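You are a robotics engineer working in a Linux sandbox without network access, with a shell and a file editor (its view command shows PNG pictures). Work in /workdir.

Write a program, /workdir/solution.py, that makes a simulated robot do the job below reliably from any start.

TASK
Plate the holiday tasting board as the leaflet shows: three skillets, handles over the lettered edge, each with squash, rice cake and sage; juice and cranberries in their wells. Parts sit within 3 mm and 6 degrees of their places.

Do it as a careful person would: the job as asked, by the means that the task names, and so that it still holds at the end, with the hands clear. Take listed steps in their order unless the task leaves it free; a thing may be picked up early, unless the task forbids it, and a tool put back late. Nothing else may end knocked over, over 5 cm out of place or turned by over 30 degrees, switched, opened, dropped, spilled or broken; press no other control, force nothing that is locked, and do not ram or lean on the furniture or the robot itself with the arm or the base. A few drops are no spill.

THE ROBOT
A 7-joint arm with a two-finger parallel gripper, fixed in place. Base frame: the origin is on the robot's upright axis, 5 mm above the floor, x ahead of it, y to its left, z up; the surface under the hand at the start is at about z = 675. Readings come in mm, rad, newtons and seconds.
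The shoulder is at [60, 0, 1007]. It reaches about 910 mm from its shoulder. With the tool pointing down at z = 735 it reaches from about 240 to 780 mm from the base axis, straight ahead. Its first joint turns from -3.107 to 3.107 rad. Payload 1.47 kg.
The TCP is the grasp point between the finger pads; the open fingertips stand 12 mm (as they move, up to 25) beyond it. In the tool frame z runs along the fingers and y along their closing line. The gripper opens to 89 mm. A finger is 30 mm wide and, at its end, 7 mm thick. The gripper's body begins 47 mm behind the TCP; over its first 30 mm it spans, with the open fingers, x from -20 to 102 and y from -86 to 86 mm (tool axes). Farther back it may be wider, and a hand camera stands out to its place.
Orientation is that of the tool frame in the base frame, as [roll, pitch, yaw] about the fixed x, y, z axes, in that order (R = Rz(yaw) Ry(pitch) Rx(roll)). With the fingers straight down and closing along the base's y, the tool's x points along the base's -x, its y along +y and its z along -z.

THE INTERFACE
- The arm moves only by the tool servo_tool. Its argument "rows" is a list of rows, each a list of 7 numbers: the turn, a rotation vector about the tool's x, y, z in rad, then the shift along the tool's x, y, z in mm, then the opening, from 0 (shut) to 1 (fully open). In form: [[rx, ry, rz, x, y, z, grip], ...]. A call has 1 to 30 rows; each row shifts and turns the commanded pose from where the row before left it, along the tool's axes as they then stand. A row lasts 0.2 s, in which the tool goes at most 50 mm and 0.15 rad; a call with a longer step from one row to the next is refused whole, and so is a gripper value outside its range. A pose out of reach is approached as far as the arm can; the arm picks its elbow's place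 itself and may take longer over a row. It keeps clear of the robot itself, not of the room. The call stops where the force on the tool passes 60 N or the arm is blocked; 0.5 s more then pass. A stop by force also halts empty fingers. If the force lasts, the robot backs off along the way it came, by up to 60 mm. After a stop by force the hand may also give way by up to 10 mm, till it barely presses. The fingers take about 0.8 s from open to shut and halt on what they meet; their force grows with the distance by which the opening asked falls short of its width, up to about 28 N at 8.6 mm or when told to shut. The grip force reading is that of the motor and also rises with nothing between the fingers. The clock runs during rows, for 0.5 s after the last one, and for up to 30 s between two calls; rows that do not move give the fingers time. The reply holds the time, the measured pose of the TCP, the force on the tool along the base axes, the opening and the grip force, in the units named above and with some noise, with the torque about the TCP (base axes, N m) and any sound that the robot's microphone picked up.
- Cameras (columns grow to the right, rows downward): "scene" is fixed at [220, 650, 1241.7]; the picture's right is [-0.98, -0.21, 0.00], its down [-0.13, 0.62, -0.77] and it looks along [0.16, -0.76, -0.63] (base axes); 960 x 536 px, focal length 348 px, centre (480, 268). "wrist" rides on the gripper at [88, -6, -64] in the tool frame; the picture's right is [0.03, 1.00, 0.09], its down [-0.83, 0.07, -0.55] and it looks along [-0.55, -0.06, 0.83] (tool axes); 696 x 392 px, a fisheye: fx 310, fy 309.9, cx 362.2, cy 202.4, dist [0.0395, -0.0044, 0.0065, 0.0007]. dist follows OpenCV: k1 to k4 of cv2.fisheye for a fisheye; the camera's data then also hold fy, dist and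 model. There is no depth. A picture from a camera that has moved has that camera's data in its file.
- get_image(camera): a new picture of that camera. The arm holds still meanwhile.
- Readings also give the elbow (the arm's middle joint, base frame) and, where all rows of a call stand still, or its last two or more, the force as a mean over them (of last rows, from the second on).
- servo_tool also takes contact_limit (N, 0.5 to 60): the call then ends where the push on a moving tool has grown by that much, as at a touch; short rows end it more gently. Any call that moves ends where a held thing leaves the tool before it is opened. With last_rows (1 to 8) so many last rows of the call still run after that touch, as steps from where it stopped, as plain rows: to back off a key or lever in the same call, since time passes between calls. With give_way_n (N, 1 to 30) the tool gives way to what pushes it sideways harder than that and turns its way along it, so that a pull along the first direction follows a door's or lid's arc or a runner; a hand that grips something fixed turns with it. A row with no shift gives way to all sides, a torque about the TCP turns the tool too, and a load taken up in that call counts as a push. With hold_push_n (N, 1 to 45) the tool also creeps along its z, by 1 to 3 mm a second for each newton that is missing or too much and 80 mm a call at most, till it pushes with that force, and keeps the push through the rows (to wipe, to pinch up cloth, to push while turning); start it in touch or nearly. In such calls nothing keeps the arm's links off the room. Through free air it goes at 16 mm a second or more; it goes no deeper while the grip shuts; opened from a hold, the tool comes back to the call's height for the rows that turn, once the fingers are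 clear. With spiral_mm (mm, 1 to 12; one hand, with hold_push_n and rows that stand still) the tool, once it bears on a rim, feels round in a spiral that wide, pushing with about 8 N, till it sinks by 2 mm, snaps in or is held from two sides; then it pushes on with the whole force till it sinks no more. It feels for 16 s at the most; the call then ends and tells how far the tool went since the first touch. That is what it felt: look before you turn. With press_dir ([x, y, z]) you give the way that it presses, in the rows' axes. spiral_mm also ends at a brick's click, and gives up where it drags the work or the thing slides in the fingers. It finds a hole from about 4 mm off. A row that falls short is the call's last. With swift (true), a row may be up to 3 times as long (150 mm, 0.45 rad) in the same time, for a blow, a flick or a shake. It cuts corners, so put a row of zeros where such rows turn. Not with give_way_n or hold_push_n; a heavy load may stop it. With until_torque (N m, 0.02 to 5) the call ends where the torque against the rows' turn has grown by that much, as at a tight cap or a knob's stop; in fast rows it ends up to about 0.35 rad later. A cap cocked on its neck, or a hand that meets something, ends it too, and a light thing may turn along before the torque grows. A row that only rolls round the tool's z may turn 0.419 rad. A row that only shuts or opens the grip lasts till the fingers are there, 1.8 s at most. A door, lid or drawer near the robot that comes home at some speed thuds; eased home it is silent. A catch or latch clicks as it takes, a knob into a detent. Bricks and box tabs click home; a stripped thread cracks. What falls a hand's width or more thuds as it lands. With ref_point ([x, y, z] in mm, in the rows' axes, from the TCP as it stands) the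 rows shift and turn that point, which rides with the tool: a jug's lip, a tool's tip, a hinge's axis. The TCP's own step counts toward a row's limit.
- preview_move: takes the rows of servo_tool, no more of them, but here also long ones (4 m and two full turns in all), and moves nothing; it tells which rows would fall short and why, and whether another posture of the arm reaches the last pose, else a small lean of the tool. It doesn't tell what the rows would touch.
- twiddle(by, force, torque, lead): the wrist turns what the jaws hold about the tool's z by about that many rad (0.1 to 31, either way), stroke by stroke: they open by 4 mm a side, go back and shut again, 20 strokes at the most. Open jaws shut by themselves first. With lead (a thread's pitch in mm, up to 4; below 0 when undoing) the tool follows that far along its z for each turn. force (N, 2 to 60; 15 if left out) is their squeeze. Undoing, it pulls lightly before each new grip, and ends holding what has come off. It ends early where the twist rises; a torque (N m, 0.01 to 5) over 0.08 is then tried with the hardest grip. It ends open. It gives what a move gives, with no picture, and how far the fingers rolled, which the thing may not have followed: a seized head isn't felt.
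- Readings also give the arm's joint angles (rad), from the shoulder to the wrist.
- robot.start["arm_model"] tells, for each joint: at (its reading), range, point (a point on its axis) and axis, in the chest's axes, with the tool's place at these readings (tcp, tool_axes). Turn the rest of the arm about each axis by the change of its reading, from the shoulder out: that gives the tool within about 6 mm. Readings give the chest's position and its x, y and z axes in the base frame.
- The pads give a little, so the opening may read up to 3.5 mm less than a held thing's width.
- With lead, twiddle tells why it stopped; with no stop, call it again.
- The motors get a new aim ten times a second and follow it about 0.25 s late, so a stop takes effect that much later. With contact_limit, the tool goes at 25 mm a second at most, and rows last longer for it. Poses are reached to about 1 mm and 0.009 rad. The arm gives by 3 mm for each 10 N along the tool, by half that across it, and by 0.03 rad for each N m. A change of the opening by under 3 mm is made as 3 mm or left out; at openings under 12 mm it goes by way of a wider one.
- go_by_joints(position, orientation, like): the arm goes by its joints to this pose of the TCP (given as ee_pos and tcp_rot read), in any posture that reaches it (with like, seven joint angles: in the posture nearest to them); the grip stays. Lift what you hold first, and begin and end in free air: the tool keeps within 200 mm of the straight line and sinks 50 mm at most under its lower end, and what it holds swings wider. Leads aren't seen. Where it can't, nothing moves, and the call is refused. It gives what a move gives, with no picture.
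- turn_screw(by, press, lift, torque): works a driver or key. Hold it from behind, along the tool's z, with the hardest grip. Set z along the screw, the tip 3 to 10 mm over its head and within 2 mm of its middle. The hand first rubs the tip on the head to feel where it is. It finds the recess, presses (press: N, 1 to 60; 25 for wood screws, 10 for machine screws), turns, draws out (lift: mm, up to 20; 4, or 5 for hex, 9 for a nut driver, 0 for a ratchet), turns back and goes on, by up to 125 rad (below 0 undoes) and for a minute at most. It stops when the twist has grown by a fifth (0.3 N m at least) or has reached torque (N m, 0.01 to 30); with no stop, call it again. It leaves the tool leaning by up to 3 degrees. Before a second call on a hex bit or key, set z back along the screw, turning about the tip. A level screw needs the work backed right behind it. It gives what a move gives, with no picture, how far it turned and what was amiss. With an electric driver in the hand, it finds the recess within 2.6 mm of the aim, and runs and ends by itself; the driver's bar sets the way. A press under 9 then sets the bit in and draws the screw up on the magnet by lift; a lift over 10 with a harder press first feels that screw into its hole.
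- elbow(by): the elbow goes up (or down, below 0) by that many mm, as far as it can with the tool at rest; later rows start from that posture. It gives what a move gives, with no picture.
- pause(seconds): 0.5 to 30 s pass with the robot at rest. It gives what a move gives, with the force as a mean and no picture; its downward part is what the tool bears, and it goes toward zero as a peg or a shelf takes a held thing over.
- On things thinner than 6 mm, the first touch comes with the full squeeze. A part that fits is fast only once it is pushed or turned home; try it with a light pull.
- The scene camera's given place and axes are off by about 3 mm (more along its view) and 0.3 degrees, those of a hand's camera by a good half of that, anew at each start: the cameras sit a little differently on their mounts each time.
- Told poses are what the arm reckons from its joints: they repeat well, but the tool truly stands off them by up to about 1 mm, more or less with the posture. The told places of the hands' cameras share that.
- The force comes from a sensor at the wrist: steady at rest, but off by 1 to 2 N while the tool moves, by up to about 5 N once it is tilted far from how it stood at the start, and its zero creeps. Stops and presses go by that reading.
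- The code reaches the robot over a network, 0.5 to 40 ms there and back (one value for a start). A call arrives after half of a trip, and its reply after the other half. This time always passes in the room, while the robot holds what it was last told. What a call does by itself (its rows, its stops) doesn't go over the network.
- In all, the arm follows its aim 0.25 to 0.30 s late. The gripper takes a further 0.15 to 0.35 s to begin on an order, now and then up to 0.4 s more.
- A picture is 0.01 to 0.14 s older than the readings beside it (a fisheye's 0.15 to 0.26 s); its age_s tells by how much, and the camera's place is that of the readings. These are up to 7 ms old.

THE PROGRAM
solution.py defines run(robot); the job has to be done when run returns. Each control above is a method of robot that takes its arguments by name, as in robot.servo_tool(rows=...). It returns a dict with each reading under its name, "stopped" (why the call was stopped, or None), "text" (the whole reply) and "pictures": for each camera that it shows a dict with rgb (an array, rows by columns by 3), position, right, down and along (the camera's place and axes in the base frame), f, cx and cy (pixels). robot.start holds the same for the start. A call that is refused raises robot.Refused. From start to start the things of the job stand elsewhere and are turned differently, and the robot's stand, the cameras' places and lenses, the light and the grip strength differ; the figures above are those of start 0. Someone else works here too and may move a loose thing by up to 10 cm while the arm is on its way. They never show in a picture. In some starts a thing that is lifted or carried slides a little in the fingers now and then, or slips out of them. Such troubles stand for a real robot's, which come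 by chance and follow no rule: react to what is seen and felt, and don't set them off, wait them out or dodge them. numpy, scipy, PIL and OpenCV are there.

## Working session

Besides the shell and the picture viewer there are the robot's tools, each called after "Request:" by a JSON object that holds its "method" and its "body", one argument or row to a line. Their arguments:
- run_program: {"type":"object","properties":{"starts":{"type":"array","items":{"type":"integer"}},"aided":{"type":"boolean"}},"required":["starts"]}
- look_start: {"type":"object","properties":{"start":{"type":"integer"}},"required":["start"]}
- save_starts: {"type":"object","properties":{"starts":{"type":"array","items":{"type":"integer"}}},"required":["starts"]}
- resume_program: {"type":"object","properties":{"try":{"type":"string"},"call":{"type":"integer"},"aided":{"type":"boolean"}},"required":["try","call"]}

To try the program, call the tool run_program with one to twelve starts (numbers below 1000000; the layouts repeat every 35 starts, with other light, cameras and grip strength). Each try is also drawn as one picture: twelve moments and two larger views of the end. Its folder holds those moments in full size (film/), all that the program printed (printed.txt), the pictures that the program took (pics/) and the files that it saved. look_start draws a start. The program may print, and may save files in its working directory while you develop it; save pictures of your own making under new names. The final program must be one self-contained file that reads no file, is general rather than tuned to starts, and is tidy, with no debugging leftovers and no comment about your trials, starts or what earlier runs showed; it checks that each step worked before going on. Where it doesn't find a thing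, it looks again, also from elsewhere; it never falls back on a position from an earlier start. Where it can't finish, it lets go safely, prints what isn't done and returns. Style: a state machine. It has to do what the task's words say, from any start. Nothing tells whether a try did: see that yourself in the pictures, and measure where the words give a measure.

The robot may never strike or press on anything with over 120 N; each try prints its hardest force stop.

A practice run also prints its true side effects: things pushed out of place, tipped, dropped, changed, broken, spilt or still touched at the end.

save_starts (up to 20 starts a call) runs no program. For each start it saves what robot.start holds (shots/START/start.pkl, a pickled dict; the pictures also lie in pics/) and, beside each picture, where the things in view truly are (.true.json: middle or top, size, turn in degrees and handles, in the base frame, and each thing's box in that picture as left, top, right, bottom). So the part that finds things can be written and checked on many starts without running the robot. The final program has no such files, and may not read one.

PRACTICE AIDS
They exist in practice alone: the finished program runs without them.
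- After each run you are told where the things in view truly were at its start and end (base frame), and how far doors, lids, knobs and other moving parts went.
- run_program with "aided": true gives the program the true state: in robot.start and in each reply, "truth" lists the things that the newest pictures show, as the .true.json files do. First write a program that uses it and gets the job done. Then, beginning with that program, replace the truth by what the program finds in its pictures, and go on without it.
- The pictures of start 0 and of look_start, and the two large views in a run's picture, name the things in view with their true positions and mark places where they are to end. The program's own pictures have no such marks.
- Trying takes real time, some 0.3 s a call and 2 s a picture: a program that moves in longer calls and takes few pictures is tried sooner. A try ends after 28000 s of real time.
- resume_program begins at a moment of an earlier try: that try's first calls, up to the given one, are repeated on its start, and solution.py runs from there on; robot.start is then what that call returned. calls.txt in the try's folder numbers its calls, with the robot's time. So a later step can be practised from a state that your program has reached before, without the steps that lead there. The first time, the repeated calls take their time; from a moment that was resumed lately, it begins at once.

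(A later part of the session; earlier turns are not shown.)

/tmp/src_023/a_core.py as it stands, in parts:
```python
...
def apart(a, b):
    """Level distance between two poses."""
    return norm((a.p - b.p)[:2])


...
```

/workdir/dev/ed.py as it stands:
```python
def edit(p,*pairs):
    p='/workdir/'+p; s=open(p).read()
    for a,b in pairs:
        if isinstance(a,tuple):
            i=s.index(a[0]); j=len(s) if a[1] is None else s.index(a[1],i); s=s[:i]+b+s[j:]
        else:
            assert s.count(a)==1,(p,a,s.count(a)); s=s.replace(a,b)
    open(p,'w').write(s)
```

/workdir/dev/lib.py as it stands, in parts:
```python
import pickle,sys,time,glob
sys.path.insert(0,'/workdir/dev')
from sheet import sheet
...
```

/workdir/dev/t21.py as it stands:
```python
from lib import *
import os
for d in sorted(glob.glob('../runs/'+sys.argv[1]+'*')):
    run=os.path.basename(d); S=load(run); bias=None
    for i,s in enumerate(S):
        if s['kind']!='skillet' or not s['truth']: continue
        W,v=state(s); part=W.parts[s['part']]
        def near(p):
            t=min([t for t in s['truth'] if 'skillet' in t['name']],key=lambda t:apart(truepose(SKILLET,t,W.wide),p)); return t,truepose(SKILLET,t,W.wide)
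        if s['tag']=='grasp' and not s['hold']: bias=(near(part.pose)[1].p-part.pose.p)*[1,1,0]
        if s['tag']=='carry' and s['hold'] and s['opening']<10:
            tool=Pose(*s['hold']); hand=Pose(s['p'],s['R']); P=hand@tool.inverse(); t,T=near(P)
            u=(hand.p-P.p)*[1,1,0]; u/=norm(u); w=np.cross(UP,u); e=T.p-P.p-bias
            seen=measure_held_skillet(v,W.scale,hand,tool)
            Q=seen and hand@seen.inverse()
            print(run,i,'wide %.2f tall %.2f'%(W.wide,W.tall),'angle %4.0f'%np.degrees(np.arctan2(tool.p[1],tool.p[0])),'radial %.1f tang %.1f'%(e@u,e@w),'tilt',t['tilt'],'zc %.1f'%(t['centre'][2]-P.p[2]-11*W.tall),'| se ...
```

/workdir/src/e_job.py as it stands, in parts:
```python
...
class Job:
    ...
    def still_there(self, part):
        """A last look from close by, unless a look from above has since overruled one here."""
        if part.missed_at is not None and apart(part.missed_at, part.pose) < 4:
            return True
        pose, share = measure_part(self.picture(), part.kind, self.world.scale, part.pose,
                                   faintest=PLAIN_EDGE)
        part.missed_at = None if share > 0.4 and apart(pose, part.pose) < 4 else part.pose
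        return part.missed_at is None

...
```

Request:
{"method": "run_program", "body": {
  "starts": [13,18,4,17,48,53,39,52],
  "aided": true
}}

```text
start 13: the program ran to its end; ended at 804 s after 545 calls; force stops 0; side effects: none; picture: runs/024_start13/film.png
truly, at the start (base frame, mm): tasting board middle [439.0, -169.0, 765.0], turned -113.0 degrees; mini skillet middle [282.0, -407.0, 765.0], turned 110.0 degrees; small juice bottle middle [371.0, -728.0, 802.0], turned -15.0 degrees; squash slice middle [509.0, 150.0, 766.0], turned -175.0 degrees; rice cake middle [508.0, 249.0, 769.0], turned 0.0 degrees; sage tip middle [527.0, 313.0, 768.0], turned -62.0 degrees; mini skillet middle [405.0, -449.0, 765.0], turned -12.0 degrees; small juice bottle middle [298.0, -589.0, 802.0], turned 37.0 degrees; squash slice middle [588.0, 144.0, 766.0], turned 147.0 degrees; rice cake middle [581.0, 205.0, 769.0], turned 147.0 degrees; sage tip middle [622.0, 293.0, 768.0], turned -54.0 degrees; mini skillet middle [564.0, -462.0, 765.0], turned -23.0 degrees; small juice bottle middle [502.0, -578.0, 802.0], turned 79.0 degrees; squash slice middle [653.0, 117.0, 766.0], turned 26.0 degrees; rice cake middle [674.0, 187.0, 769.0], turned -48.0 degrees; sage tip middle [717.0, 272.0, 768.0], turned -46.0 degrees
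truly, at the end (base frame, mm): tasting board middle [439.0, -169.0, 765.0], turned -113.0 degrees; mini skillet middle [341.0, -253.0, 781.0], turned -113.0 degrees; small juice bottle middle [551.0, -64.0, 817.0], turned -8.0 degrees; squash slice middle [455.0, -49.0, 782.0], turned 178.0 degrees; rice cake middle [454.0, -50.0, 803.0], turned -6.0 degrees; sage tip middle [455.0, -50.0, 825.0], turned -113.0 degrees; mini skillet middle [388.0, -146.0, 781.0], turned -113.0 degrees; small juice bottle middle [498.0, -194.0, 817.0], turned 45.0 degrees; squash slice middle [365.0, -263.0, 782.0], turned 154.0 degrees; rice cake middle [411.0, -157.0, 803.0], turned 140.0 degrees; sage tip middle [411.0, -157.0, 825.0], turned -112.0 degrees; mini skillet middle [431.0, -40.0, 781.0], turned -113.0 degrees; small juice bottle middle [524.0, -130.0, 817.0], turned 87.0 degrees; squash slice middle [411.0, -155.0, 782.0], turned 35.0 degrees; rice cake middle [365.0, -264.0, 803.0], turned -55.0 degrees; sage tip middle [365.0, -264.0, 825.0], turned -113.0 degrees
GRASP: the skillet does not stay level when held by its handle
The board is plated.

start 18: the program ran to its end; ended at 910 s after 632 calls; force stops 0; side effects: none; picture: runs/024_start18/film.png
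truly, at the start (base frame, mm): tasting board middle [537.0, 112.0, 712.0], turned -2.0 degrees; mini skillet middle [386.0, -149.0, 712.0], turned 8.0 degrees; small juice bottle middle [471.0, -301.0, 744.0], turned 105.0 degrees; squash slice middle [395.0, 305.0, 713.0], turned 132.0 degrees; rice cake middle [384.0, 359.0, 715.0], turned 117.0 degrees; sage tip middle [385.0, 451.0, 715.0], turned -37.0 degrees; mini skillet middle [535.0, -134.0, 712.0], turned 30.0 degrees; small juice bottle middle [586.0, -304.0, 744.0], turned -87.0 degrees; squash slice middle [490.0, 335.0, 713.0], turned 0.0 degrees; rice cake middle [468.0, 400.0, 715.0], turned 103.0 degrees; sage tip middle [461.0, 469.0, 715.0], turned -29.0 degrees; mini skillet middle [672.0, -86.0, 712.0], turned -6.0 degrees; small juice bottle middle [435.0, -223.0, 744.0], turned -151.0 degrees; squash slice middle [560.0, 350.0, 713.0], turned -120.0 degrees; rice cake middle [549.0, 411.0, 715.0], turned 35.0 degrees; sage tip middle [538.0, 488.0, 715.0], turned -21.0 degrees
truly, at the end (base frame, mm): tasting board middle [537.0, 112.0, 712.0], turned -2.0 degrees; mini skillet middle [435.0, 67.0, 726.0], turned -3.0 degrees; small juice bottle middle [478.0, 169.0, 757.0], turned 103.0 degrees; squash slice middle [435.0, 89.0, 727.0], turned 130.0 degrees; rice cake middle [437.0, 87.0, 745.0], turned 112.0 degrees; sage tip middle [437.0, 88.0, 764.0], turned -2.0 degrees; mini skillet middle [534.0, 62.0, 726.0], turned -3.0 degrees; small juice bottle middle [419.0, 169.0, 757.0], turned -89.0 degrees; squash slice middle [535.0, 85.0, 727.0], turned 13.0 degrees; rice cake middle [536.0, 85.0, 745.0], turned 101.0 degrees; sage tip middle [537.0, 85.0, 764.0], turned -2.0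 degrees; mini skillet middle [635.0, 60.0, 726.0], turned -2.0 degrees; small juice bottle middle [539.0, 166.0, 757.0], turned -153.0 degrees; squash slice middle [634.0, 82.0, 727.0], turned -123.0 degrees; rice cake middle [635.0, 82.0, 745.0], turned 34.0 degrees; sage tip middle [636.0, 82.0, 764.0], turned -2.0 degrees
GRASP: the skillet does not stay level when held by its handle
GRASP: the skillet is not under the fingers
CARRY: the board is not where it was
The board is plated.

start 4: the program ran to its end; ended at 803 s after 568 calls; force stops 0; side effects: none; picture: runs/024_start4/film.png
truly, at the start (base frame, mm): tasting board middle [514.0, 73.0, 744.0], turned -81.0 degrees; mini skillet middle [403.0, -259.0, 744.0], turned -140.0 degrees; small juice bottle middle [549.0, -331.0, 775.0], turned 49.0 degrees; squash slice middle [384.0, 339.0, 745.0], turned 152.0 degrees; rice cake middle [378.0, 419.0, 747.0], turned 11.0 degrees; sage tip middle [371.0, 482.0, 746.0], turned -53.0 degrees; mini skillet middle [542.0, -165.0, 744.0], turned -2.0 degrees; small juice bottle middle [506.0, -411.0, 775.0], turned -86.0 degrees; squash slice middle [457.0, 346.0, 745.0], turned 75.0 degrees; rice cake middle [456.0, 423.0, 747.0], turned -6.0 degrees; sage tip middle [455.0, 477.0, 746.0], turned -45.0 degrees; mini skillet middle [665.0, -195.0, 744.0], turned 152.0 degrees; small juice bottle middle [827.0, -190.0, 775.0], turned -93.0 degrees; squash slice middle [537.0, 321.0, 745.0], turned 119.0 degrees; rice cake middle [527.0, 408.0, 747.0], turned 177.0 degrees; sage tip middle [540.0, 472.0, 746.0], turned -37.0 degrees
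truly, at the end (base frame, mm): tasting board middle [514.0, 73.0, 744.0], turned -81.0 degrees; mini skillet middle [482.0, -34.0, 757.0], turned -80.0 degrees; small juice bottle middle [569.0, 81.0, 788.0], turned 58.0 degrees; squash slice middle [472.0, 168.0, 758.0], turned 155.0 degrees; rice cake middle [471.0, 168.0, 775.0], turned 5.0 degrees; sage tip middle [471.0, 168.0, 794.0], turned -81.0 degrees; mini skillet middle [450.0, 164.0, 757.0], turned -81.0 degrees; small juice bottle middle [558.0, 141.0, 788.0], turned -77.0 degrees; squash slice middle [487.0, 70.0, 758.0], turned 69.0 degrees; rice cake middle [487.0, 69.0, 775.0], turned -11.0 degrees; sage tip middle [487.0, 69.0, 794.0], turned -81.0 degrees; mini skillet middle [466.0, 64.0, 757.0], turned -78.0 degrees; small juice bottle middle [550.0, 201.0, 788.0], turned -85.0 degrees; squash slice middle [503.0, -30.0, 758.0], turned 112.0 degrees; rice cake middle [503.0, -30.0, 775.0], turned 177.0 degrees; sage tip middle [503.0, -30.0, 794.0], turned -81.0 degrees
GRASP: the skillet does not stay level when held by its handle
GRASP: the squash is not under the fingers
The board is plated.

start 17: the program ran to its end; ended at 710 s after 487 calls; force stops 0; side effects: none; picture: runs/024_start17/film.png
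truly, at the start (base frame, mm): tasting board middle [516.0, 178.0, 702.0], turned -74.0 degrees; mini skillet middle [351.0, 63.0, 702.0], turned 30.0 degrees; small juice bottle middle [426.0, -231.0, 731.0], turned 108.0 degrees; squash slice middle [367.0, 434.0, 703.0], turned 148.0 degrees; rice cake middle [343.0, 517.0, 705.0], turned -16.0 degrees; sage tip middle [348.0, 602.0, 704.0], turned -45.0 degrees; mini skillet middle [435.0, -97.0, 702.0], turned -6.0 degrees; small juice bottle middle [555.0, -283.0, 731.0], turned -5.0 degrees; squash slice middle [418.0, 469.0, 703.0], turned -81.0 degrees; rice cake middle [421.0, 554.0, 705.0], turned 102.0 degrees; sage tip middle [423.0, 608.0, 704.0], turned -37.0 degrees; mini skillet middle [625.0, -62.0, 702.0], turned -90.0 degrees; small juice bottle middle [800.0, -135.0, 731.0], turned -125.0 degrees; squash slice middle [502.0, 472.0, 703.0], turned 25.0 degrees; rice cake middle [489.0, 529.0, 705.0], turned 171.0 degrees; sage tip middle [497.0, 616.0, 704.0], turned -29.0 degrees
truly, at the end (base frame, mm): tasting board middle [516.0, 178.0, 702.0], turned -74.0 degrees; mini skillet middle [496.0, 71.0, 715.0], turned -74.0 degrees; small juice bottle middle [567.0, 193.0, 744.0], turned 109.0 degrees; squash slice middle [463.0, 264.0, 716.0], turned 148.0 degrees; rice cake middle [464.0, 264.0, 732.0], turned -16.0 degrees; sage tip middle [465.0, 263.0, 750.0], turned -74.0 degrees; mini skillet middle [444.0, 259.0, 715.0], turned -75.0 degrees; small juice bottle middle [551.0, 249.0, 744.0], turned -4.0 degrees; squash slice middle [491.0, 172.0, 716.0], turned -80.0 degrees; rice cake middle [491.0, 172.0, 732.0], turned 103.0 degrees; sage tip middle [491.0, 171.0, 750.0], turned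 -74.0 degrees; mini skillet middle [471.0, 166.0, 715.0], turned -74.0 degrees; small juice bottle middle [534.0, 306.0, 744.0], turned -125.0 degrees; squash slice middle [517.0, 77.0, 716.0], turned -18.0 degrees; rice cake middle [517.0, 77.0, 732.0], turned 172.0 degrees; sage tip middle [517.0, 77.0, 750.0], turned -74.0 degrees
GRASP: the skillet does not stay level when held by its handle
The board is plated.

start 48: the program ran to its end; ended at 748 s after 553 calls; force stops 0; side effects: none; picture: runs/024_start48/film.png
truly, at the start (base frame, mm): tasting board middle [439.0, -169.0, 765.0], turned -113.0 degrees; mini skillet middle [282.0, -407.0, 765.0], turned 110.0 degrees; small juice bottle middle [371.0, -728.0, 802.0], turned -15.0 degrees; squash slice middle [509.0, 150.0, 766.0], turned -175.0 degrees; rice cake middle [508.0, 249.0, 769.0], turned 0.0 degrees; sage tip middle [527.0, 313.0, 768.0], turned -62.0 degrees; mini skillet middle [405.0, -449.0, 765.0], turned -12.0 degrees; small juice bottle middle [298.0, -589.0, 802.0], turned 37.0 degrees; squash slice middle [588.0, 144.0, 766.0], turned 147.0 degrees; rice cake middle [581.0, 205.0, 769.0], turned 147.0 degrees; sage tip middle [622.0, 293.0, 768.0], turned -54.0 degrees; mini skillet middle [564.0, -462.0, 765.0], turned -23.0 degrees; small juice bottle middle [502.0, -578.0, 802.0], turned 79.0 degrees; squash slice middle [653.0, 117.0, 766.0], turned 26.0 degrees; rice cake middle [674.0, 187.0, 769.0], turned -48.0 degrees; sage tip middle [717.0, 272.0, 768.0], turned -46.0 degrees
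truly, at the end (base frame, mm): tasting board middle [439.0, -169.0, 765.0], turned -113.0 degrees; mini skillet middle [432.0, -39.0, 781.0], turned -112.0 degrees; small juice bottle middle [552.0, -64.0, 817.0], turned -8.0 degrees; squash slice middle [455.0, -49.0, 782.0], turned 178.0 degrees; rice cake middle [455.0, -50.0, 803.0], turned -7.0 degrees; sage tip middle [454.0, -51.0, 825.0], turned -113.0 degrees; mini skillet middle [388.0, -146.0, 781.0], turned -113.0 degrees; small juice bottle middle [498.0, -194.0, 817.0], turned 44.0 degrees; squash slice middle [364.0, -264.0, 782.0], turned 139.0 degrees; rice cake middle [411.0, -157.0, 803.0], turned 140.0 degrees; sage tip middle [410.0, -157.0, 825.0], turned -113.0 degrees; mini skillet middle [343.0, -254.0, 781.0], turned -112.0 degrees; small juice bottle middle [525.0, -129.0, 817.0], turned 85.0 degrees; squash slice middle [411.0, -157.0, 782.0], turned 19.0 degrees; rice cake middle [365.0, -264.0, 803.0], turned -51.0 degrees; sage tip middle [364.0, -265.0, 825.0], turned -113.0 degrees
CARRY: the rice cake did not get there: stopped in row 3: the held thing left the tool; the commanded pose is now the measured one
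SEARCH: the rice cake is not where it was
The board is plated.

start 53: the program ran to its end; ended at 704 s after 516 calls; force stops 0; side effects: none; picture: runs/024_start53/film.png
truly, at the start (base frame, mm): tasting board middle [537.0, 112.0, 712.0], turned -2.0 degrees; mini skillet middle [386.0, -149.0, 712.0], turned 8.0 degrees; small juice bottle middle [471.0, -301.0, 744.0], turned 105.0 degrees; squash slice middle [395.0, 305.0, 713.0], turned 132.0 degrees; rice cake middle [384.0, 359.0, 715.0], turned 117.0 degrees; sage tip middle [385.0, 451.0, 715.0], turned -37.0 degrees; mini skillet middle [535.0, -134.0, 712.0], turned 30.0 degrees; small juice bottle middle [586.0, -304.0, 744.0], turned -87.0 degrees; squash slice middle [490.0, 335.0, 713.0], turned 0.0 degrees; rice cake middle [468.0, 400.0, 715.0], turned 103.0 degrees; sage tip middle [461.0, 469.0, 715.0], turned -29.0 degrees; mini skillet middle [672.0, -86.0, 712.0], turned -6.0 degrees; small juice bottle middle [435.0, -223.0, 744.0], turned -151.0 degrees; squash slice middle [560.0, 350.0, 713.0], turned -120.0 degrees; rice cake middle [549.0, 411.0, 715.0], turned 35.0 degrees; sage tip middle [538.0, 488.0, 715.0], turned -21.0 degrees
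truly, at the end (base frame, mm): tasting board middle [537.0, 112.0, 712.0], turned -2.0 degrees; mini skillet middle [635.0, 59.0, 726.0], turned -2.0 degrees; small juice bottle middle [479.0, 169.0, 757.0], turned 103.0 degrees; squash slice middle [438.0, 89.0, 727.0], turned 130.0 degrees; rice cake middle [438.0, 88.0, 745.0], turned 115.0 degrees; sage tip middle [438.0, 88.0, 764.0], turned -2.0 degrees; mini skillet middle [436.0, 66.0, 726.0], turned -2.0 degrees; small juice bottle middle [419.0, 170.0, 757.0], turned -88.0 degrees; squash slice middle [536.0, 85.0, 727.0], turned -3.0 degrees; rice cake middle [537.0, 85.0, 745.0], turned 101.0 degrees; sage tip middle [538.0, 85.0, 764.0], turned -2.0 degrees; mini skillet middle [535.0, 63.0, 726.0], turned -2.0 degrees; small juice bottle middle [539.0, 166.0, 757.0], turned -153.0 degrees; squash slice middle [636.0, 81.0, 727.0], turned -122.0 degrees; rice cake middle [636.0, 81.0, 745.0], turned 32.0 degrees; sage tip middle [637.0, 81.0, 764.0], turned -2.0 degrees
GRASP: the rice cake is not under the fingers
The board is plated.

start 39: the program ran to its end; ended at 698 s after 495 calls; force stops 0; side effects: none; picture: runs/024_start39/film.png
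truly, at the start (base frame, mm): tasting board middle [514.0, 73.0, 744.0], turned -81.0 degrees; mini skillet middle [403.0, -259.0, 744.0], turned -140.0 degrees; small juice bottle middle [549.0, -331.0, 775.0], turned 49.0 degrees; squash slice middle [384.0, 339.0, 745.0], turned 152.0 degrees; rice cake middle [378.0, 419.0, 747.0], turned 11.0 degrees; sage tip middle [371.0, 482.0, 746.0], turned -53.0 degrees; mini skillet middle [542.0, -165.0, 744.0], turned -2.0 degrees; small juice bottle middle [506.0, -411.0, 775.0], turned -86.0 degrees; squash slice middle [457.0, 346.0, 745.0], turned 75.0 degrees; rice cake middle [456.0, 423.0, 747.0], turned -6.0 degrees; sage tip middle [455.0, 477.0, 746.0], turned -45.0 degrees; mini skillet middle [665.0, -195.0, 744.0], turned 152.0 degrees; small juice bottle middle [827.0, -190.0, 775.0], turned -93.0 degrees; squash slice middle [537.0, 321.0, 745.0], turned 119.0 degrees; rice cake middle [527.0, 408.0, 747.0], turned 177.0 degrees; sage tip middle [540.0, 472.0, 746.0], turned -37.0 degrees
truly, at the end (base frame, mm): tasting board middle [514.0, 73.0, 744.0], turned -81.0 degrees; mini skillet middle [449.0, 165.0, 757.0], turned -81.0 degrees; small juice bottle middle [568.0, 81.0, 788.0], turned 58.0 degrees; squash slice middle [471.0, 168.0, 758.0], turned 146.0 degrees; rice cake middle [471.0, 167.0, 775.0], turned 5.0 degrees; sage tip middle [471.0, 167.0, 794.0], turned -81.0 degrees; mini skillet middle [465.0, 65.0, 757.0], turned -81.0 degrees; small juice bottle middle [558.0, 141.0, 788.0], turned -76.0 degrees; squash slice middle [486.0, 69.0, 758.0], turned 69.0 degrees; rice cake middle [486.0, 68.0, 775.0], turned -12.0 degrees; sage tip middle [486.0, 68.0, 794.0], turned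 -81.0 degrees; mini skillet middle [481.0, -34.0, 757.0], turned -81.0 degrees; small juice bottle middle [549.0, 201.0, 788.0], turned -86.0 degrees; squash slice middle [503.0, -30.0, 758.0], turned 113.0 degrees; rice cake middle [503.0, -31.0, 775.0], turned 171.0 degrees; sage tip middle [503.0, -32.0, 794.0], turned -80.0 degrees
The board is plated.

start 52: the program ran to its end; ended at 787 s after 543 calls; force stops 0; side effects: none; picture: runs/024_start52/film.png
truly, at the start (base frame, mm): tasting board middle [516.0, 178.0, 702.0], turned -74.0 degrees; mini skillet middle [351.0, 63.0, 702.0], turned 30.0 degrees; small juice bottle middle [426.0, -231.0, 731.0], turned 108.0 degrees; squash slice middle [367.0, 434.0, 703.0], turned 148.0 degrees; rice cake middle [343.0, 517.0, 705.0], turned -16.0 degrees; sage tip middle [348.0, 602.0, 704.0], turned -45.0 degrees; mini skillet middle [435.0, -97.0, 702.0], turned -6.0 degrees; small juice bottle middle [555.0, -283.0, 731.0], turned -5.0 degrees; squash slice middle [418.0, 469.0, 703.0], turned -81.0 degrees; rice cake middle [421.0, 554.0, 705.0], turned 102.0 degrees; sage tip middle [423.0, 608.0, 704.0], turned -37.0 degrees; mini skillet middle [625.0, -62.0, 702.0], turned -90.0 degrees; small juice bottle middle [800.0, -135.0, 731.0], turned -125.0 degrees; squash slice middle [502.0, 472.0, 703.0], turned 25.0 degrees; rice cake middle [489.0, 529.0, 705.0], turned 171.0 degrees; sage tip middle [497.0, 616.0, 704.0], turned -29.0 degrees
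truly, at the end (base frame, mm): tasting board middle [516.0, 178.0, 702.0], turned -74.0 degrees; mini skillet middle [470.0, 165.0, 715.0], turned -73.0 degrees; small juice bottle middle [568.0, 193.0, 744.0], turned 110.0 degrees; squash slice middle [465.0, 264.0, 716.0], turned 148.0 degrees; rice cake middle [464.0, 264.0, 732.0], turned -16.0 degrees; sage tip middle [465.0, 264.0, 750.0], turned -74.0 degrees; mini skillet middle [497.0, 73.0, 715.0], turned -75.0 degrees; small juice bottle middle [552.0, 249.0, 744.0], turned -4.0 degrees; squash slice middle [491.0, 172.0, 716.0], turned -80.0 degrees; rice cake middle [490.0, 171.0, 732.0], turned 107.0 degrees; sage tip middle [491.0, 170.0, 750.0], turned -74.0 degrees; mini skillet middle [444.0, 259.0, 715.0], turned -73.0 degrees; small juice bottle middle [536.0, 305.0, 744.0], turned -124.0 degrees; squash slice middle [517.0, 78.0, 716.0], turned -4.0 degrees; rice cake middle [517.0, 78.0, 732.0], turned 172.0 degrees; sage tip middle [518.0, 78.0, 750.0], turned -74.0 degrees
GRASP: the skillet does not stay level when held by its handle
GRASP: the skillet was not lifted: stopped in row 5: the held thing left the tool; the commanded pose is now the measured one
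SEARCH: the skillet is not where it was
The board is plated.
```

```bash
cd /workdir; cp -r src /tmp/src_024; cd dev && python rep.py 024; python t21.py 024; for r in 13 18 4 17 52; do echo == $r; grep "there\|lower\|felt\|RESULT\|!!\|held\|FIND" ../runs/024_start$r/log.txt | awk '/squash/{exit} 1' | cut -c1-100 | tr -s ' ' | tr '\n' ';'; echo; done
```

```text
024_start13 board [-0.4 -0.8] | skil 0.4 1.6 1.6 | squa 1.0/1.4 2.2/0.7 0.8/1.2 | rice 0.4/1.4 1.4/2.0 0.2/1.0 | sage 0.8/1.0 1.4/0.0 0.2/0.0 | juic 0.8 1.0 0.7
   maxN {'squash': 2.7, 'rice': 4.4, 'sage': 3.2, 'cranberry': 2.0} redo ['R:skillet 1.25'] lowers 23 grasps 18 boardFalse 0 felt ['0.01', '0.21', '0.31', '0.01'] sag 12.66 cpu 30.35
024_start17 board [ 0.1 -0.2] | skil 0.5 1.1 1.4 | squa 0.8/1.1 1.4/0.3 0.5/1.1 | rice 0.2/1.0 1.4/0.0 0.5/0.0 | sage 1.5/1.4 0.7/1.0 0.5/0.0 | juic 0.5 0.5 1.7
   maxN {'squash': 2.9, 'rice': 4.5, 'sage': 4.3, 'cranberry': 2.1} redo [] lowers 16 grasps 17 boardFalse 0 felt ['0.16', '-0.04', '0.16'] sag 6.74 cpu 27.54
024_start18 board [2.1 0.4] | skil 0.9 1.9 0.7 | squa 2.0/1.4 1.0/1.8 1.4/1.9 | rice 1.4/2.8 0.2/1.0 0.8/1.0 | sage 0.4/1.0 1.0/1.0 1.2/1.0 | juic 0.1 1.6 1.7
   maxN {'squash': 2.7, 'rice': 3.5, 'sage': 4.8, 'cranberry': 1.9} redo ['R:rice 2.38'] lowers 20 grasps 20 boardFalse 2 felt ['0.70', '0.30', '0.00'] sag 11.65 cpu 32.96
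024_start39 board [0.3 0.7] | skil 0.9 0.7 0.4 | squa 0.2/0.9 0.9/0.7 0.6/1.0 | rice 0.8/1.0 1.0/1.0 0.6/1.0 | sage 0.8/0.0 1.0/0.0 1.6/1.0 | juic 0.7 0.7 0.2
   maxN {'squash': 3.9, 'rice': 2.9, 'sage': 4.2, 'cranberry': 2.4} redo [] lowers 17 grasps 16 boardFalse 0 felt ['-0.08', '-0.08', '-0.18'] sag 0.89 cpu 27.69
024_start4 board [-0.3 -1.4] | skil 0.5 0.3 2° 0.5 | squa 1.2/1.0 1.4/1.5 0.6/0.3 | rice 0.3/1.0 0.4/1.0 0.6/0.0 | sage 0.3/0.0 0.4/0.0 0.6/0.0 | juic 1.1 0.6 1.0
   maxN {'squash': 2.5, 'rice': 3.0, 'sage': 2.8, 'cranberry': 1.8} redo ['R:squash 2.53', 'R:sage 2.58'] lowers 21 grasps 20 boardFalse 0 felt ['-0.62', '-0.32', '-0.52'] sag 14.15 cpu 30.10
024_start48 board [1.1 0.5] | skil 1.5 1.6 1.2 | squa 0.9/0.7 1.4/1.3 0.9/2.1 | rice 0.7/1.0 1.4/0.0 0.3/1.0 | sage 1.4/1.4 0.5/1.0 1.5/1.4 | juic 0.8 0.7 1.1
   maxN {'squash': 3.5, 'rice': 2.6, 'sage': 4.2, 'cranberry': 2.2} redo ['R:sage 2.31', 'R:sage 2.31'] lowers 18 grasps 19 boardFalse 0 felt ['0.15', '0.35', '-0.15'] sag 0.71 cpu 31.33
024_start52 board [-0.2 -0.9] | skil 1.3 0.7 0.9 | squa 1.4/1.6 1.5/1.5 0.5/0.4 | rice 0.4/1.0 0.6/1.4 0.5/0.0 | sage 1.4/1.0 0.9/1.4 0.9/1.0 | juic 1.2 1.3 1.4
   maxN {'squash': 3.3, 'rice': 3.6, 'sage': 5.4, 'cranberry': 2.2} redo [] lowers 16 grasps 18 boardFalse 0 felt ['0.18', '0.18', '0.08'] sag 14.44 cpu 28.90
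024_start53 board [-0.6 -0.3] | skil 1.0 0.7 1.4 | squa 1.3/2.2 0.2/0.9 1.0/0.9 | rice 1.0/1.0 0.9/1.0 1.0/0.0 | sage 1.0/0.0 1.9/1.0 1.9/1.0 | juic 0.2 0.9 0.7
   maxN {'squash': 3.2, 'rice': 3.1, 'sage': 4.1, 'cranberry': 2.1} redo [] lowers 16 grasps 17 boardFalse 0 felt ['-0.03', '0.17', '0.07'] sag 4.72 cpu 28.33
024_start13 18 wide 1.14 tall 1.13 angle  119 radial -0.7 tang 0.4 tilt 2 zc -1.9 | seen None
024_start13 22 wide 1.14 tall 1.13 angle   30 radial -4.6 tang 0.1 tilt 3 zc -5.5 | seen None
024_start13 32 wide 1.14 tall 1.13 angle   30 radial -0.9 tang -0.5 tilt 3 zc -1.5 | seen None
024_start17 18 wide 0.95 tall 0.91 angle -135 radial 0.6 tang -0.3 tilt 4 zc -1.1 | seen -5.3 3.8 tilt 6.6
024_start17 22 wide 0.95 tall 0.91 angle  -45 radial -0.7 tang -0.1 tilt 4 zc -1.1 | seen -2.9 -3.0 tilt 6.3
024_start17 26 wide 0.95 tall 0.91 angle   75 radial -0.3 tang 0.6 tilt 3 zc -2.8 | seen None
024_start18 19 wide 0.97 tall 1.00 angle  165 radial -0.2 tang 0.3 tilt 4 zc -2.2 | seen -1.7 5.5 tilt 7.6
024_start18 31 wide 0.97 tall 1.00 angle  120 radial -0.8 tang 1.5 tilt 4 zc -2.1 | seen 1.2 0.3 tilt 4.3
024_start18 39 wide 0.97 tall 1.00 angle -135 radial -1.1 tang -3.2 tilt 4 zc 0.1 | seen 0.5 -0.2 tilt 5.0
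024_start4 19 wide 0.99 tall 0.97 angle -165 radial 1.5 tang -0.6 tilt 2 zc 0.3 | seen -3.9 1.8 tilt 4.5
024_start4 23 wide 0.99 tall 0.97 angle    1 radial -0.4 tang 1.0 tilt 4 zc -2.4 | seen None
024_start4 27 wide 0.99 tall 0.97 angle    0 radial -0.1 tang 1.8 tilt 5 zc -1.5 | seen -4.0 -1.5 tilt 4.7
024_start52 21 wide 0.95 tall 0.92 angle  -45 radial -0.0 tang 0.4 tilt 4 zc -0.8 | seen -2.5 -3.0 tilt 5.5
024_start52 25 wide 0.95 tall 0.92 angle   75 radial -0.3 tang -0.5 tilt 2 zc -0.9 | seen None
024_start52 29 wide 0.95 tall 0.92 angle  -15 radial -0.2 tang 1.2 tilt 1 zc -0.3 | seen -6.9 -2.6 tilt 4.5
== 13
 felt 0.80; there 0.85 [-0.2 -0.1 0. ]; measure_held_skillet 12.66 [ 0.3 -6. -16.6]; !! Setback('the skillet does not stay level when held by its handle'); there 0.71 [-1.9 -2.1 0. ]; lower [ 0.4 -0.4 0.5] 27.10; felt 0.01; RESULT skillet True 0.79 0.63 [-0.7 -0.4 0. ] true [-1.6 -0.3 0.4] 0 tilt 0; there 0.67 [ 0.1 -0.8 0. ]; lower [-0. -0.8 5.6] 26.90; lower [-0.2 -0.6 8.6] 27.30; lower [0.5 0.2 6.6] 26.80; lower [ 0.2 -1.5 8.3] 27.50; lower [ 0.6 -1.1 6.9] 27.40; lower [-0.6 -0.1 3.2] 27.40; felt 0.21; RESULT skillet False 1.25 4.78 [0.8 0.9 0. ] true [0.2 0.9 0.4] -4 tilt 0; there 0.87 [-0. -0.3 0. ]; measure_held_skillet 4.32 [ 0. -1.9 -5.8]; measure_held_skillet 5.72 [-0.1 -2.3 -7.6]; lower [-0.5 0.2 7.3] 28.40; lower [-0.6 0.1 0.9] 27.60; felt 0.31; RESULT skillet True 1.42 0.12 [1.4 0.1 0. ] true [ 1.1 -0.6 0.4] 0 tilt 0; there 0.70 [1.4 0.4 0. ]; lower [-0.2 -0. 1.2] 27.70; felt 0.01; RESULT skillet True 0.97 0.37 [-0.5 0.8 0. ] true [-1.4 0.3 0.4] 0 tilt 0; there 1.00 [-1.1 -0.2 0. ]; lower [-0.2 0.2 -0.7] 1.40;
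== 18
 felt -1.12; there 0.88 [0.8 0. 0. ]; measure_held_skillet 11.65 [ 0.4 -5.6 -13.6]; !! Setback('the skillet does not stay level when held by its handle'); there 0.86 [-1.6 -4.3 0. ]; !! Setback('the skillet is not under the fingers'); there 0.66 [-1.9 2. 0. ]; !! Setback('the board is not where it was'); lower [-0.2 0.3 -2. ] 27.10;FIND_BOARD call 91 shot 20 skillet; lower [ 0.1 -0.2 -0.9] 27.50; felt 0.70;FIND_BOARD call 127 shot 25 skillet; RESULT skillet True 1.40 0.70 [-1. 1. 0.] true [1.6 1.2 1. ] -1 tilt 0; there 0.92 [-0.4 1.7 0. ]; lower [0.1 0.6 0.3] 28.00; felt 0.30;FIND_BOARD call 168 shot 33 skillet; RESULT skillet True 0.53 1.38 [-0.2 -0.5 0. ] true [ 2.7 -0.7 1. ] -1 tilt 0; there 0.69 [-1. 0.1 0. ]; lower [ 0.6 -0.8 1.4] 27.50; felt 0.00;FIND_BOARD call 216 shot 41 skillet; RESULT skillet True 1.13 0.24 [0.4 1.1 0. ] true [3.2 0.6 1. ] 0 tilt 0; there 0.83 [ 1.7 -2.3 0. ]; lower [-0.1 -0.3 -0.4] 1.70;
== 4
 felt -1.55; there 0.91 [ 0.1 -1.1 0. ]; measure_held_skillet 14.15 [ 0.2 -5. -16.8]; !! Setback('the skillet does not stay level when held by its handle'); there 0.41 [-2.3 1. 0. ]; lower [ 0.2 -0.3 -0. ] 19.40; felt -0.62; RESULT skillet True 0.99 0.55 [ 0.9 -0.4 0. ] true [ 0.1 -1.6 0.2] 0 tilt 0; there 0.44 [-0.5 -0.7 0. ]; lower [-0.3 -0. 1.2] 20.10; felt -0.32; RESULT skillet True 1.06 3.39 [ 0.4 1. -0. ] true [-0.2 -0.9 0.2] 3 tilt 0; there 0.57 [-0.7 -2.6 0. ]; lower [-0.1 -0.4 0. ] 19.80; felt -0.52; RESULT skillet True 1.33 0.92 [1.3 0.1 0. ] true [ 0.3 -0.2 0.2] 1 tilt 0; there 1.00 [-0.8 -0.3 0. ]; lower [-0.7 0.7 -0.1] 1.50;
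== 17
 felt 0.32; there 0.93 [ 0.3 -0.2 0. ]; measure_held_skillet 6.74 [ 0.3 -2. -7.9]; !! Setback('the skillet does not stay level when held by its handle'); there 0.50 [ 1.3 -0.7 0. ]; lower [-0.1 -0.2 0. ] 20.90; felt 0.16; RESULT skillet True 0.97 0.12 [ 1. -0.2 0. ] true [ 0.1 -0.4 0.3] 0 tilt 0; there 0.66 [-0. -2.4 0. ]; lower [-0.4 -0.4 0.7] 21.80; felt -0.04; RESULT skillet True 1.23 0.54 [0.4 1.2 0. ] true [0.5 1. 0.3] 0 tilt 0; there 0.77 [0.2 1.1 0. ]; lower [ 0.5 -0.1 0.4] 21.60; felt 0.16; RESULT skillet True 0.97 0.38 [-0.8 -0.6 0. ] true [-1. -0.9 0.3] 0 tilt 0; there 1.00 [-1.1 -0.4 0. ]; lower [-0.4 -0.1 -0. ] 2.00;
== 52
 felt 0.76; there 0.93 [-0.3 1. 0. ]; measure_held_skillet 14.44 [ 0.5 -5.6 -16.7]; !! Setback('the skillet does not stay level when held by its handle'); there 0.62 [-2. -0.4 0. ]; stop 75 stopped in row 5: the held thing left the tool; the commanded pose is [ 388.9 -114.9 7; !! Setback('the skillet was not lifted: stopped in row 5: the held thing left the tool; the comman; there 0.60 [-0.3 -2.7 0. ]; lower [-0.5 -0.2 0.6] 26.80; felt 0.18; RESULT skillet True 1.40 0.54 [0.5 1.3 0. ] true [0. 0.4 0.2] 1 tilt 0; there 0.77 [-0.9 -0.5 0. ]; lower [ 0.2 0.1 -1.2] 27.00; felt 0.18; RESULT skillet True 0.76 0.75 [-0.7 -0.3 0. ] true [-0.9 -1.3 0.2] 1 tilt 0; there 0.48 [3.1 0.6 0. ]; lower [ 0.1 -0.2 0.6] 26.90; felt 0.08; RESULT skillet True 0.87 0.59 [0.6 0.6 0. ] true [-0.1 -0.3 0.2] -1 tilt 0; there 1.00 [-0.9 -0.5 0. ]; lower [ 0.2 -0.4 0.2] 3.10;
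```

```bash
cd /workdir/dev && for r in 023_start13 023_start17; do grep -A5 "GRASP.*rice" ../runs/$r/log.txt | grep "grip\|width"; done; python - <<'E'
import sys; sys.path.insert(0,'/workdir/dev')
from ed import edit
edit('src/e_job.py',("part.missed_at = None if share > 0.4 and apart(pose, part.pose) < 4 else part.pose\n        return part.missed_at is None",
"there = share > 0.4 and apart(pose, part.pose) < max(4.0, part.kind.radius / 7)\n        part.missed_at = None if there else part.pose\n        return there"))
E
cd ..; ./build.sh dev
```

```text
    grip 40.67 41.60 2.40
    width 44.87 41.60 ask 40.67 N 1.80
    grip 40.67 38.90 20.10
    grip 40.38 41.20 1.70
    width 44.87 41.20 ask 40.38 N 1.40
    grip 40.67 40.00 4.40
    width 44.87 40.00 ask 40.67 N 4.10
    grip 33.40 35.20 4.10
    width 37.60 34.40 ask 33.40 N 2.60
    grip 33.40 34.00 4.10
    width 37.60 34.80 ask 33.40 N 2.10
    grip 33.40 36.80 11.10
    width 37.60 34.00 ask 33.40 N 2.70
1921 solution.py
```

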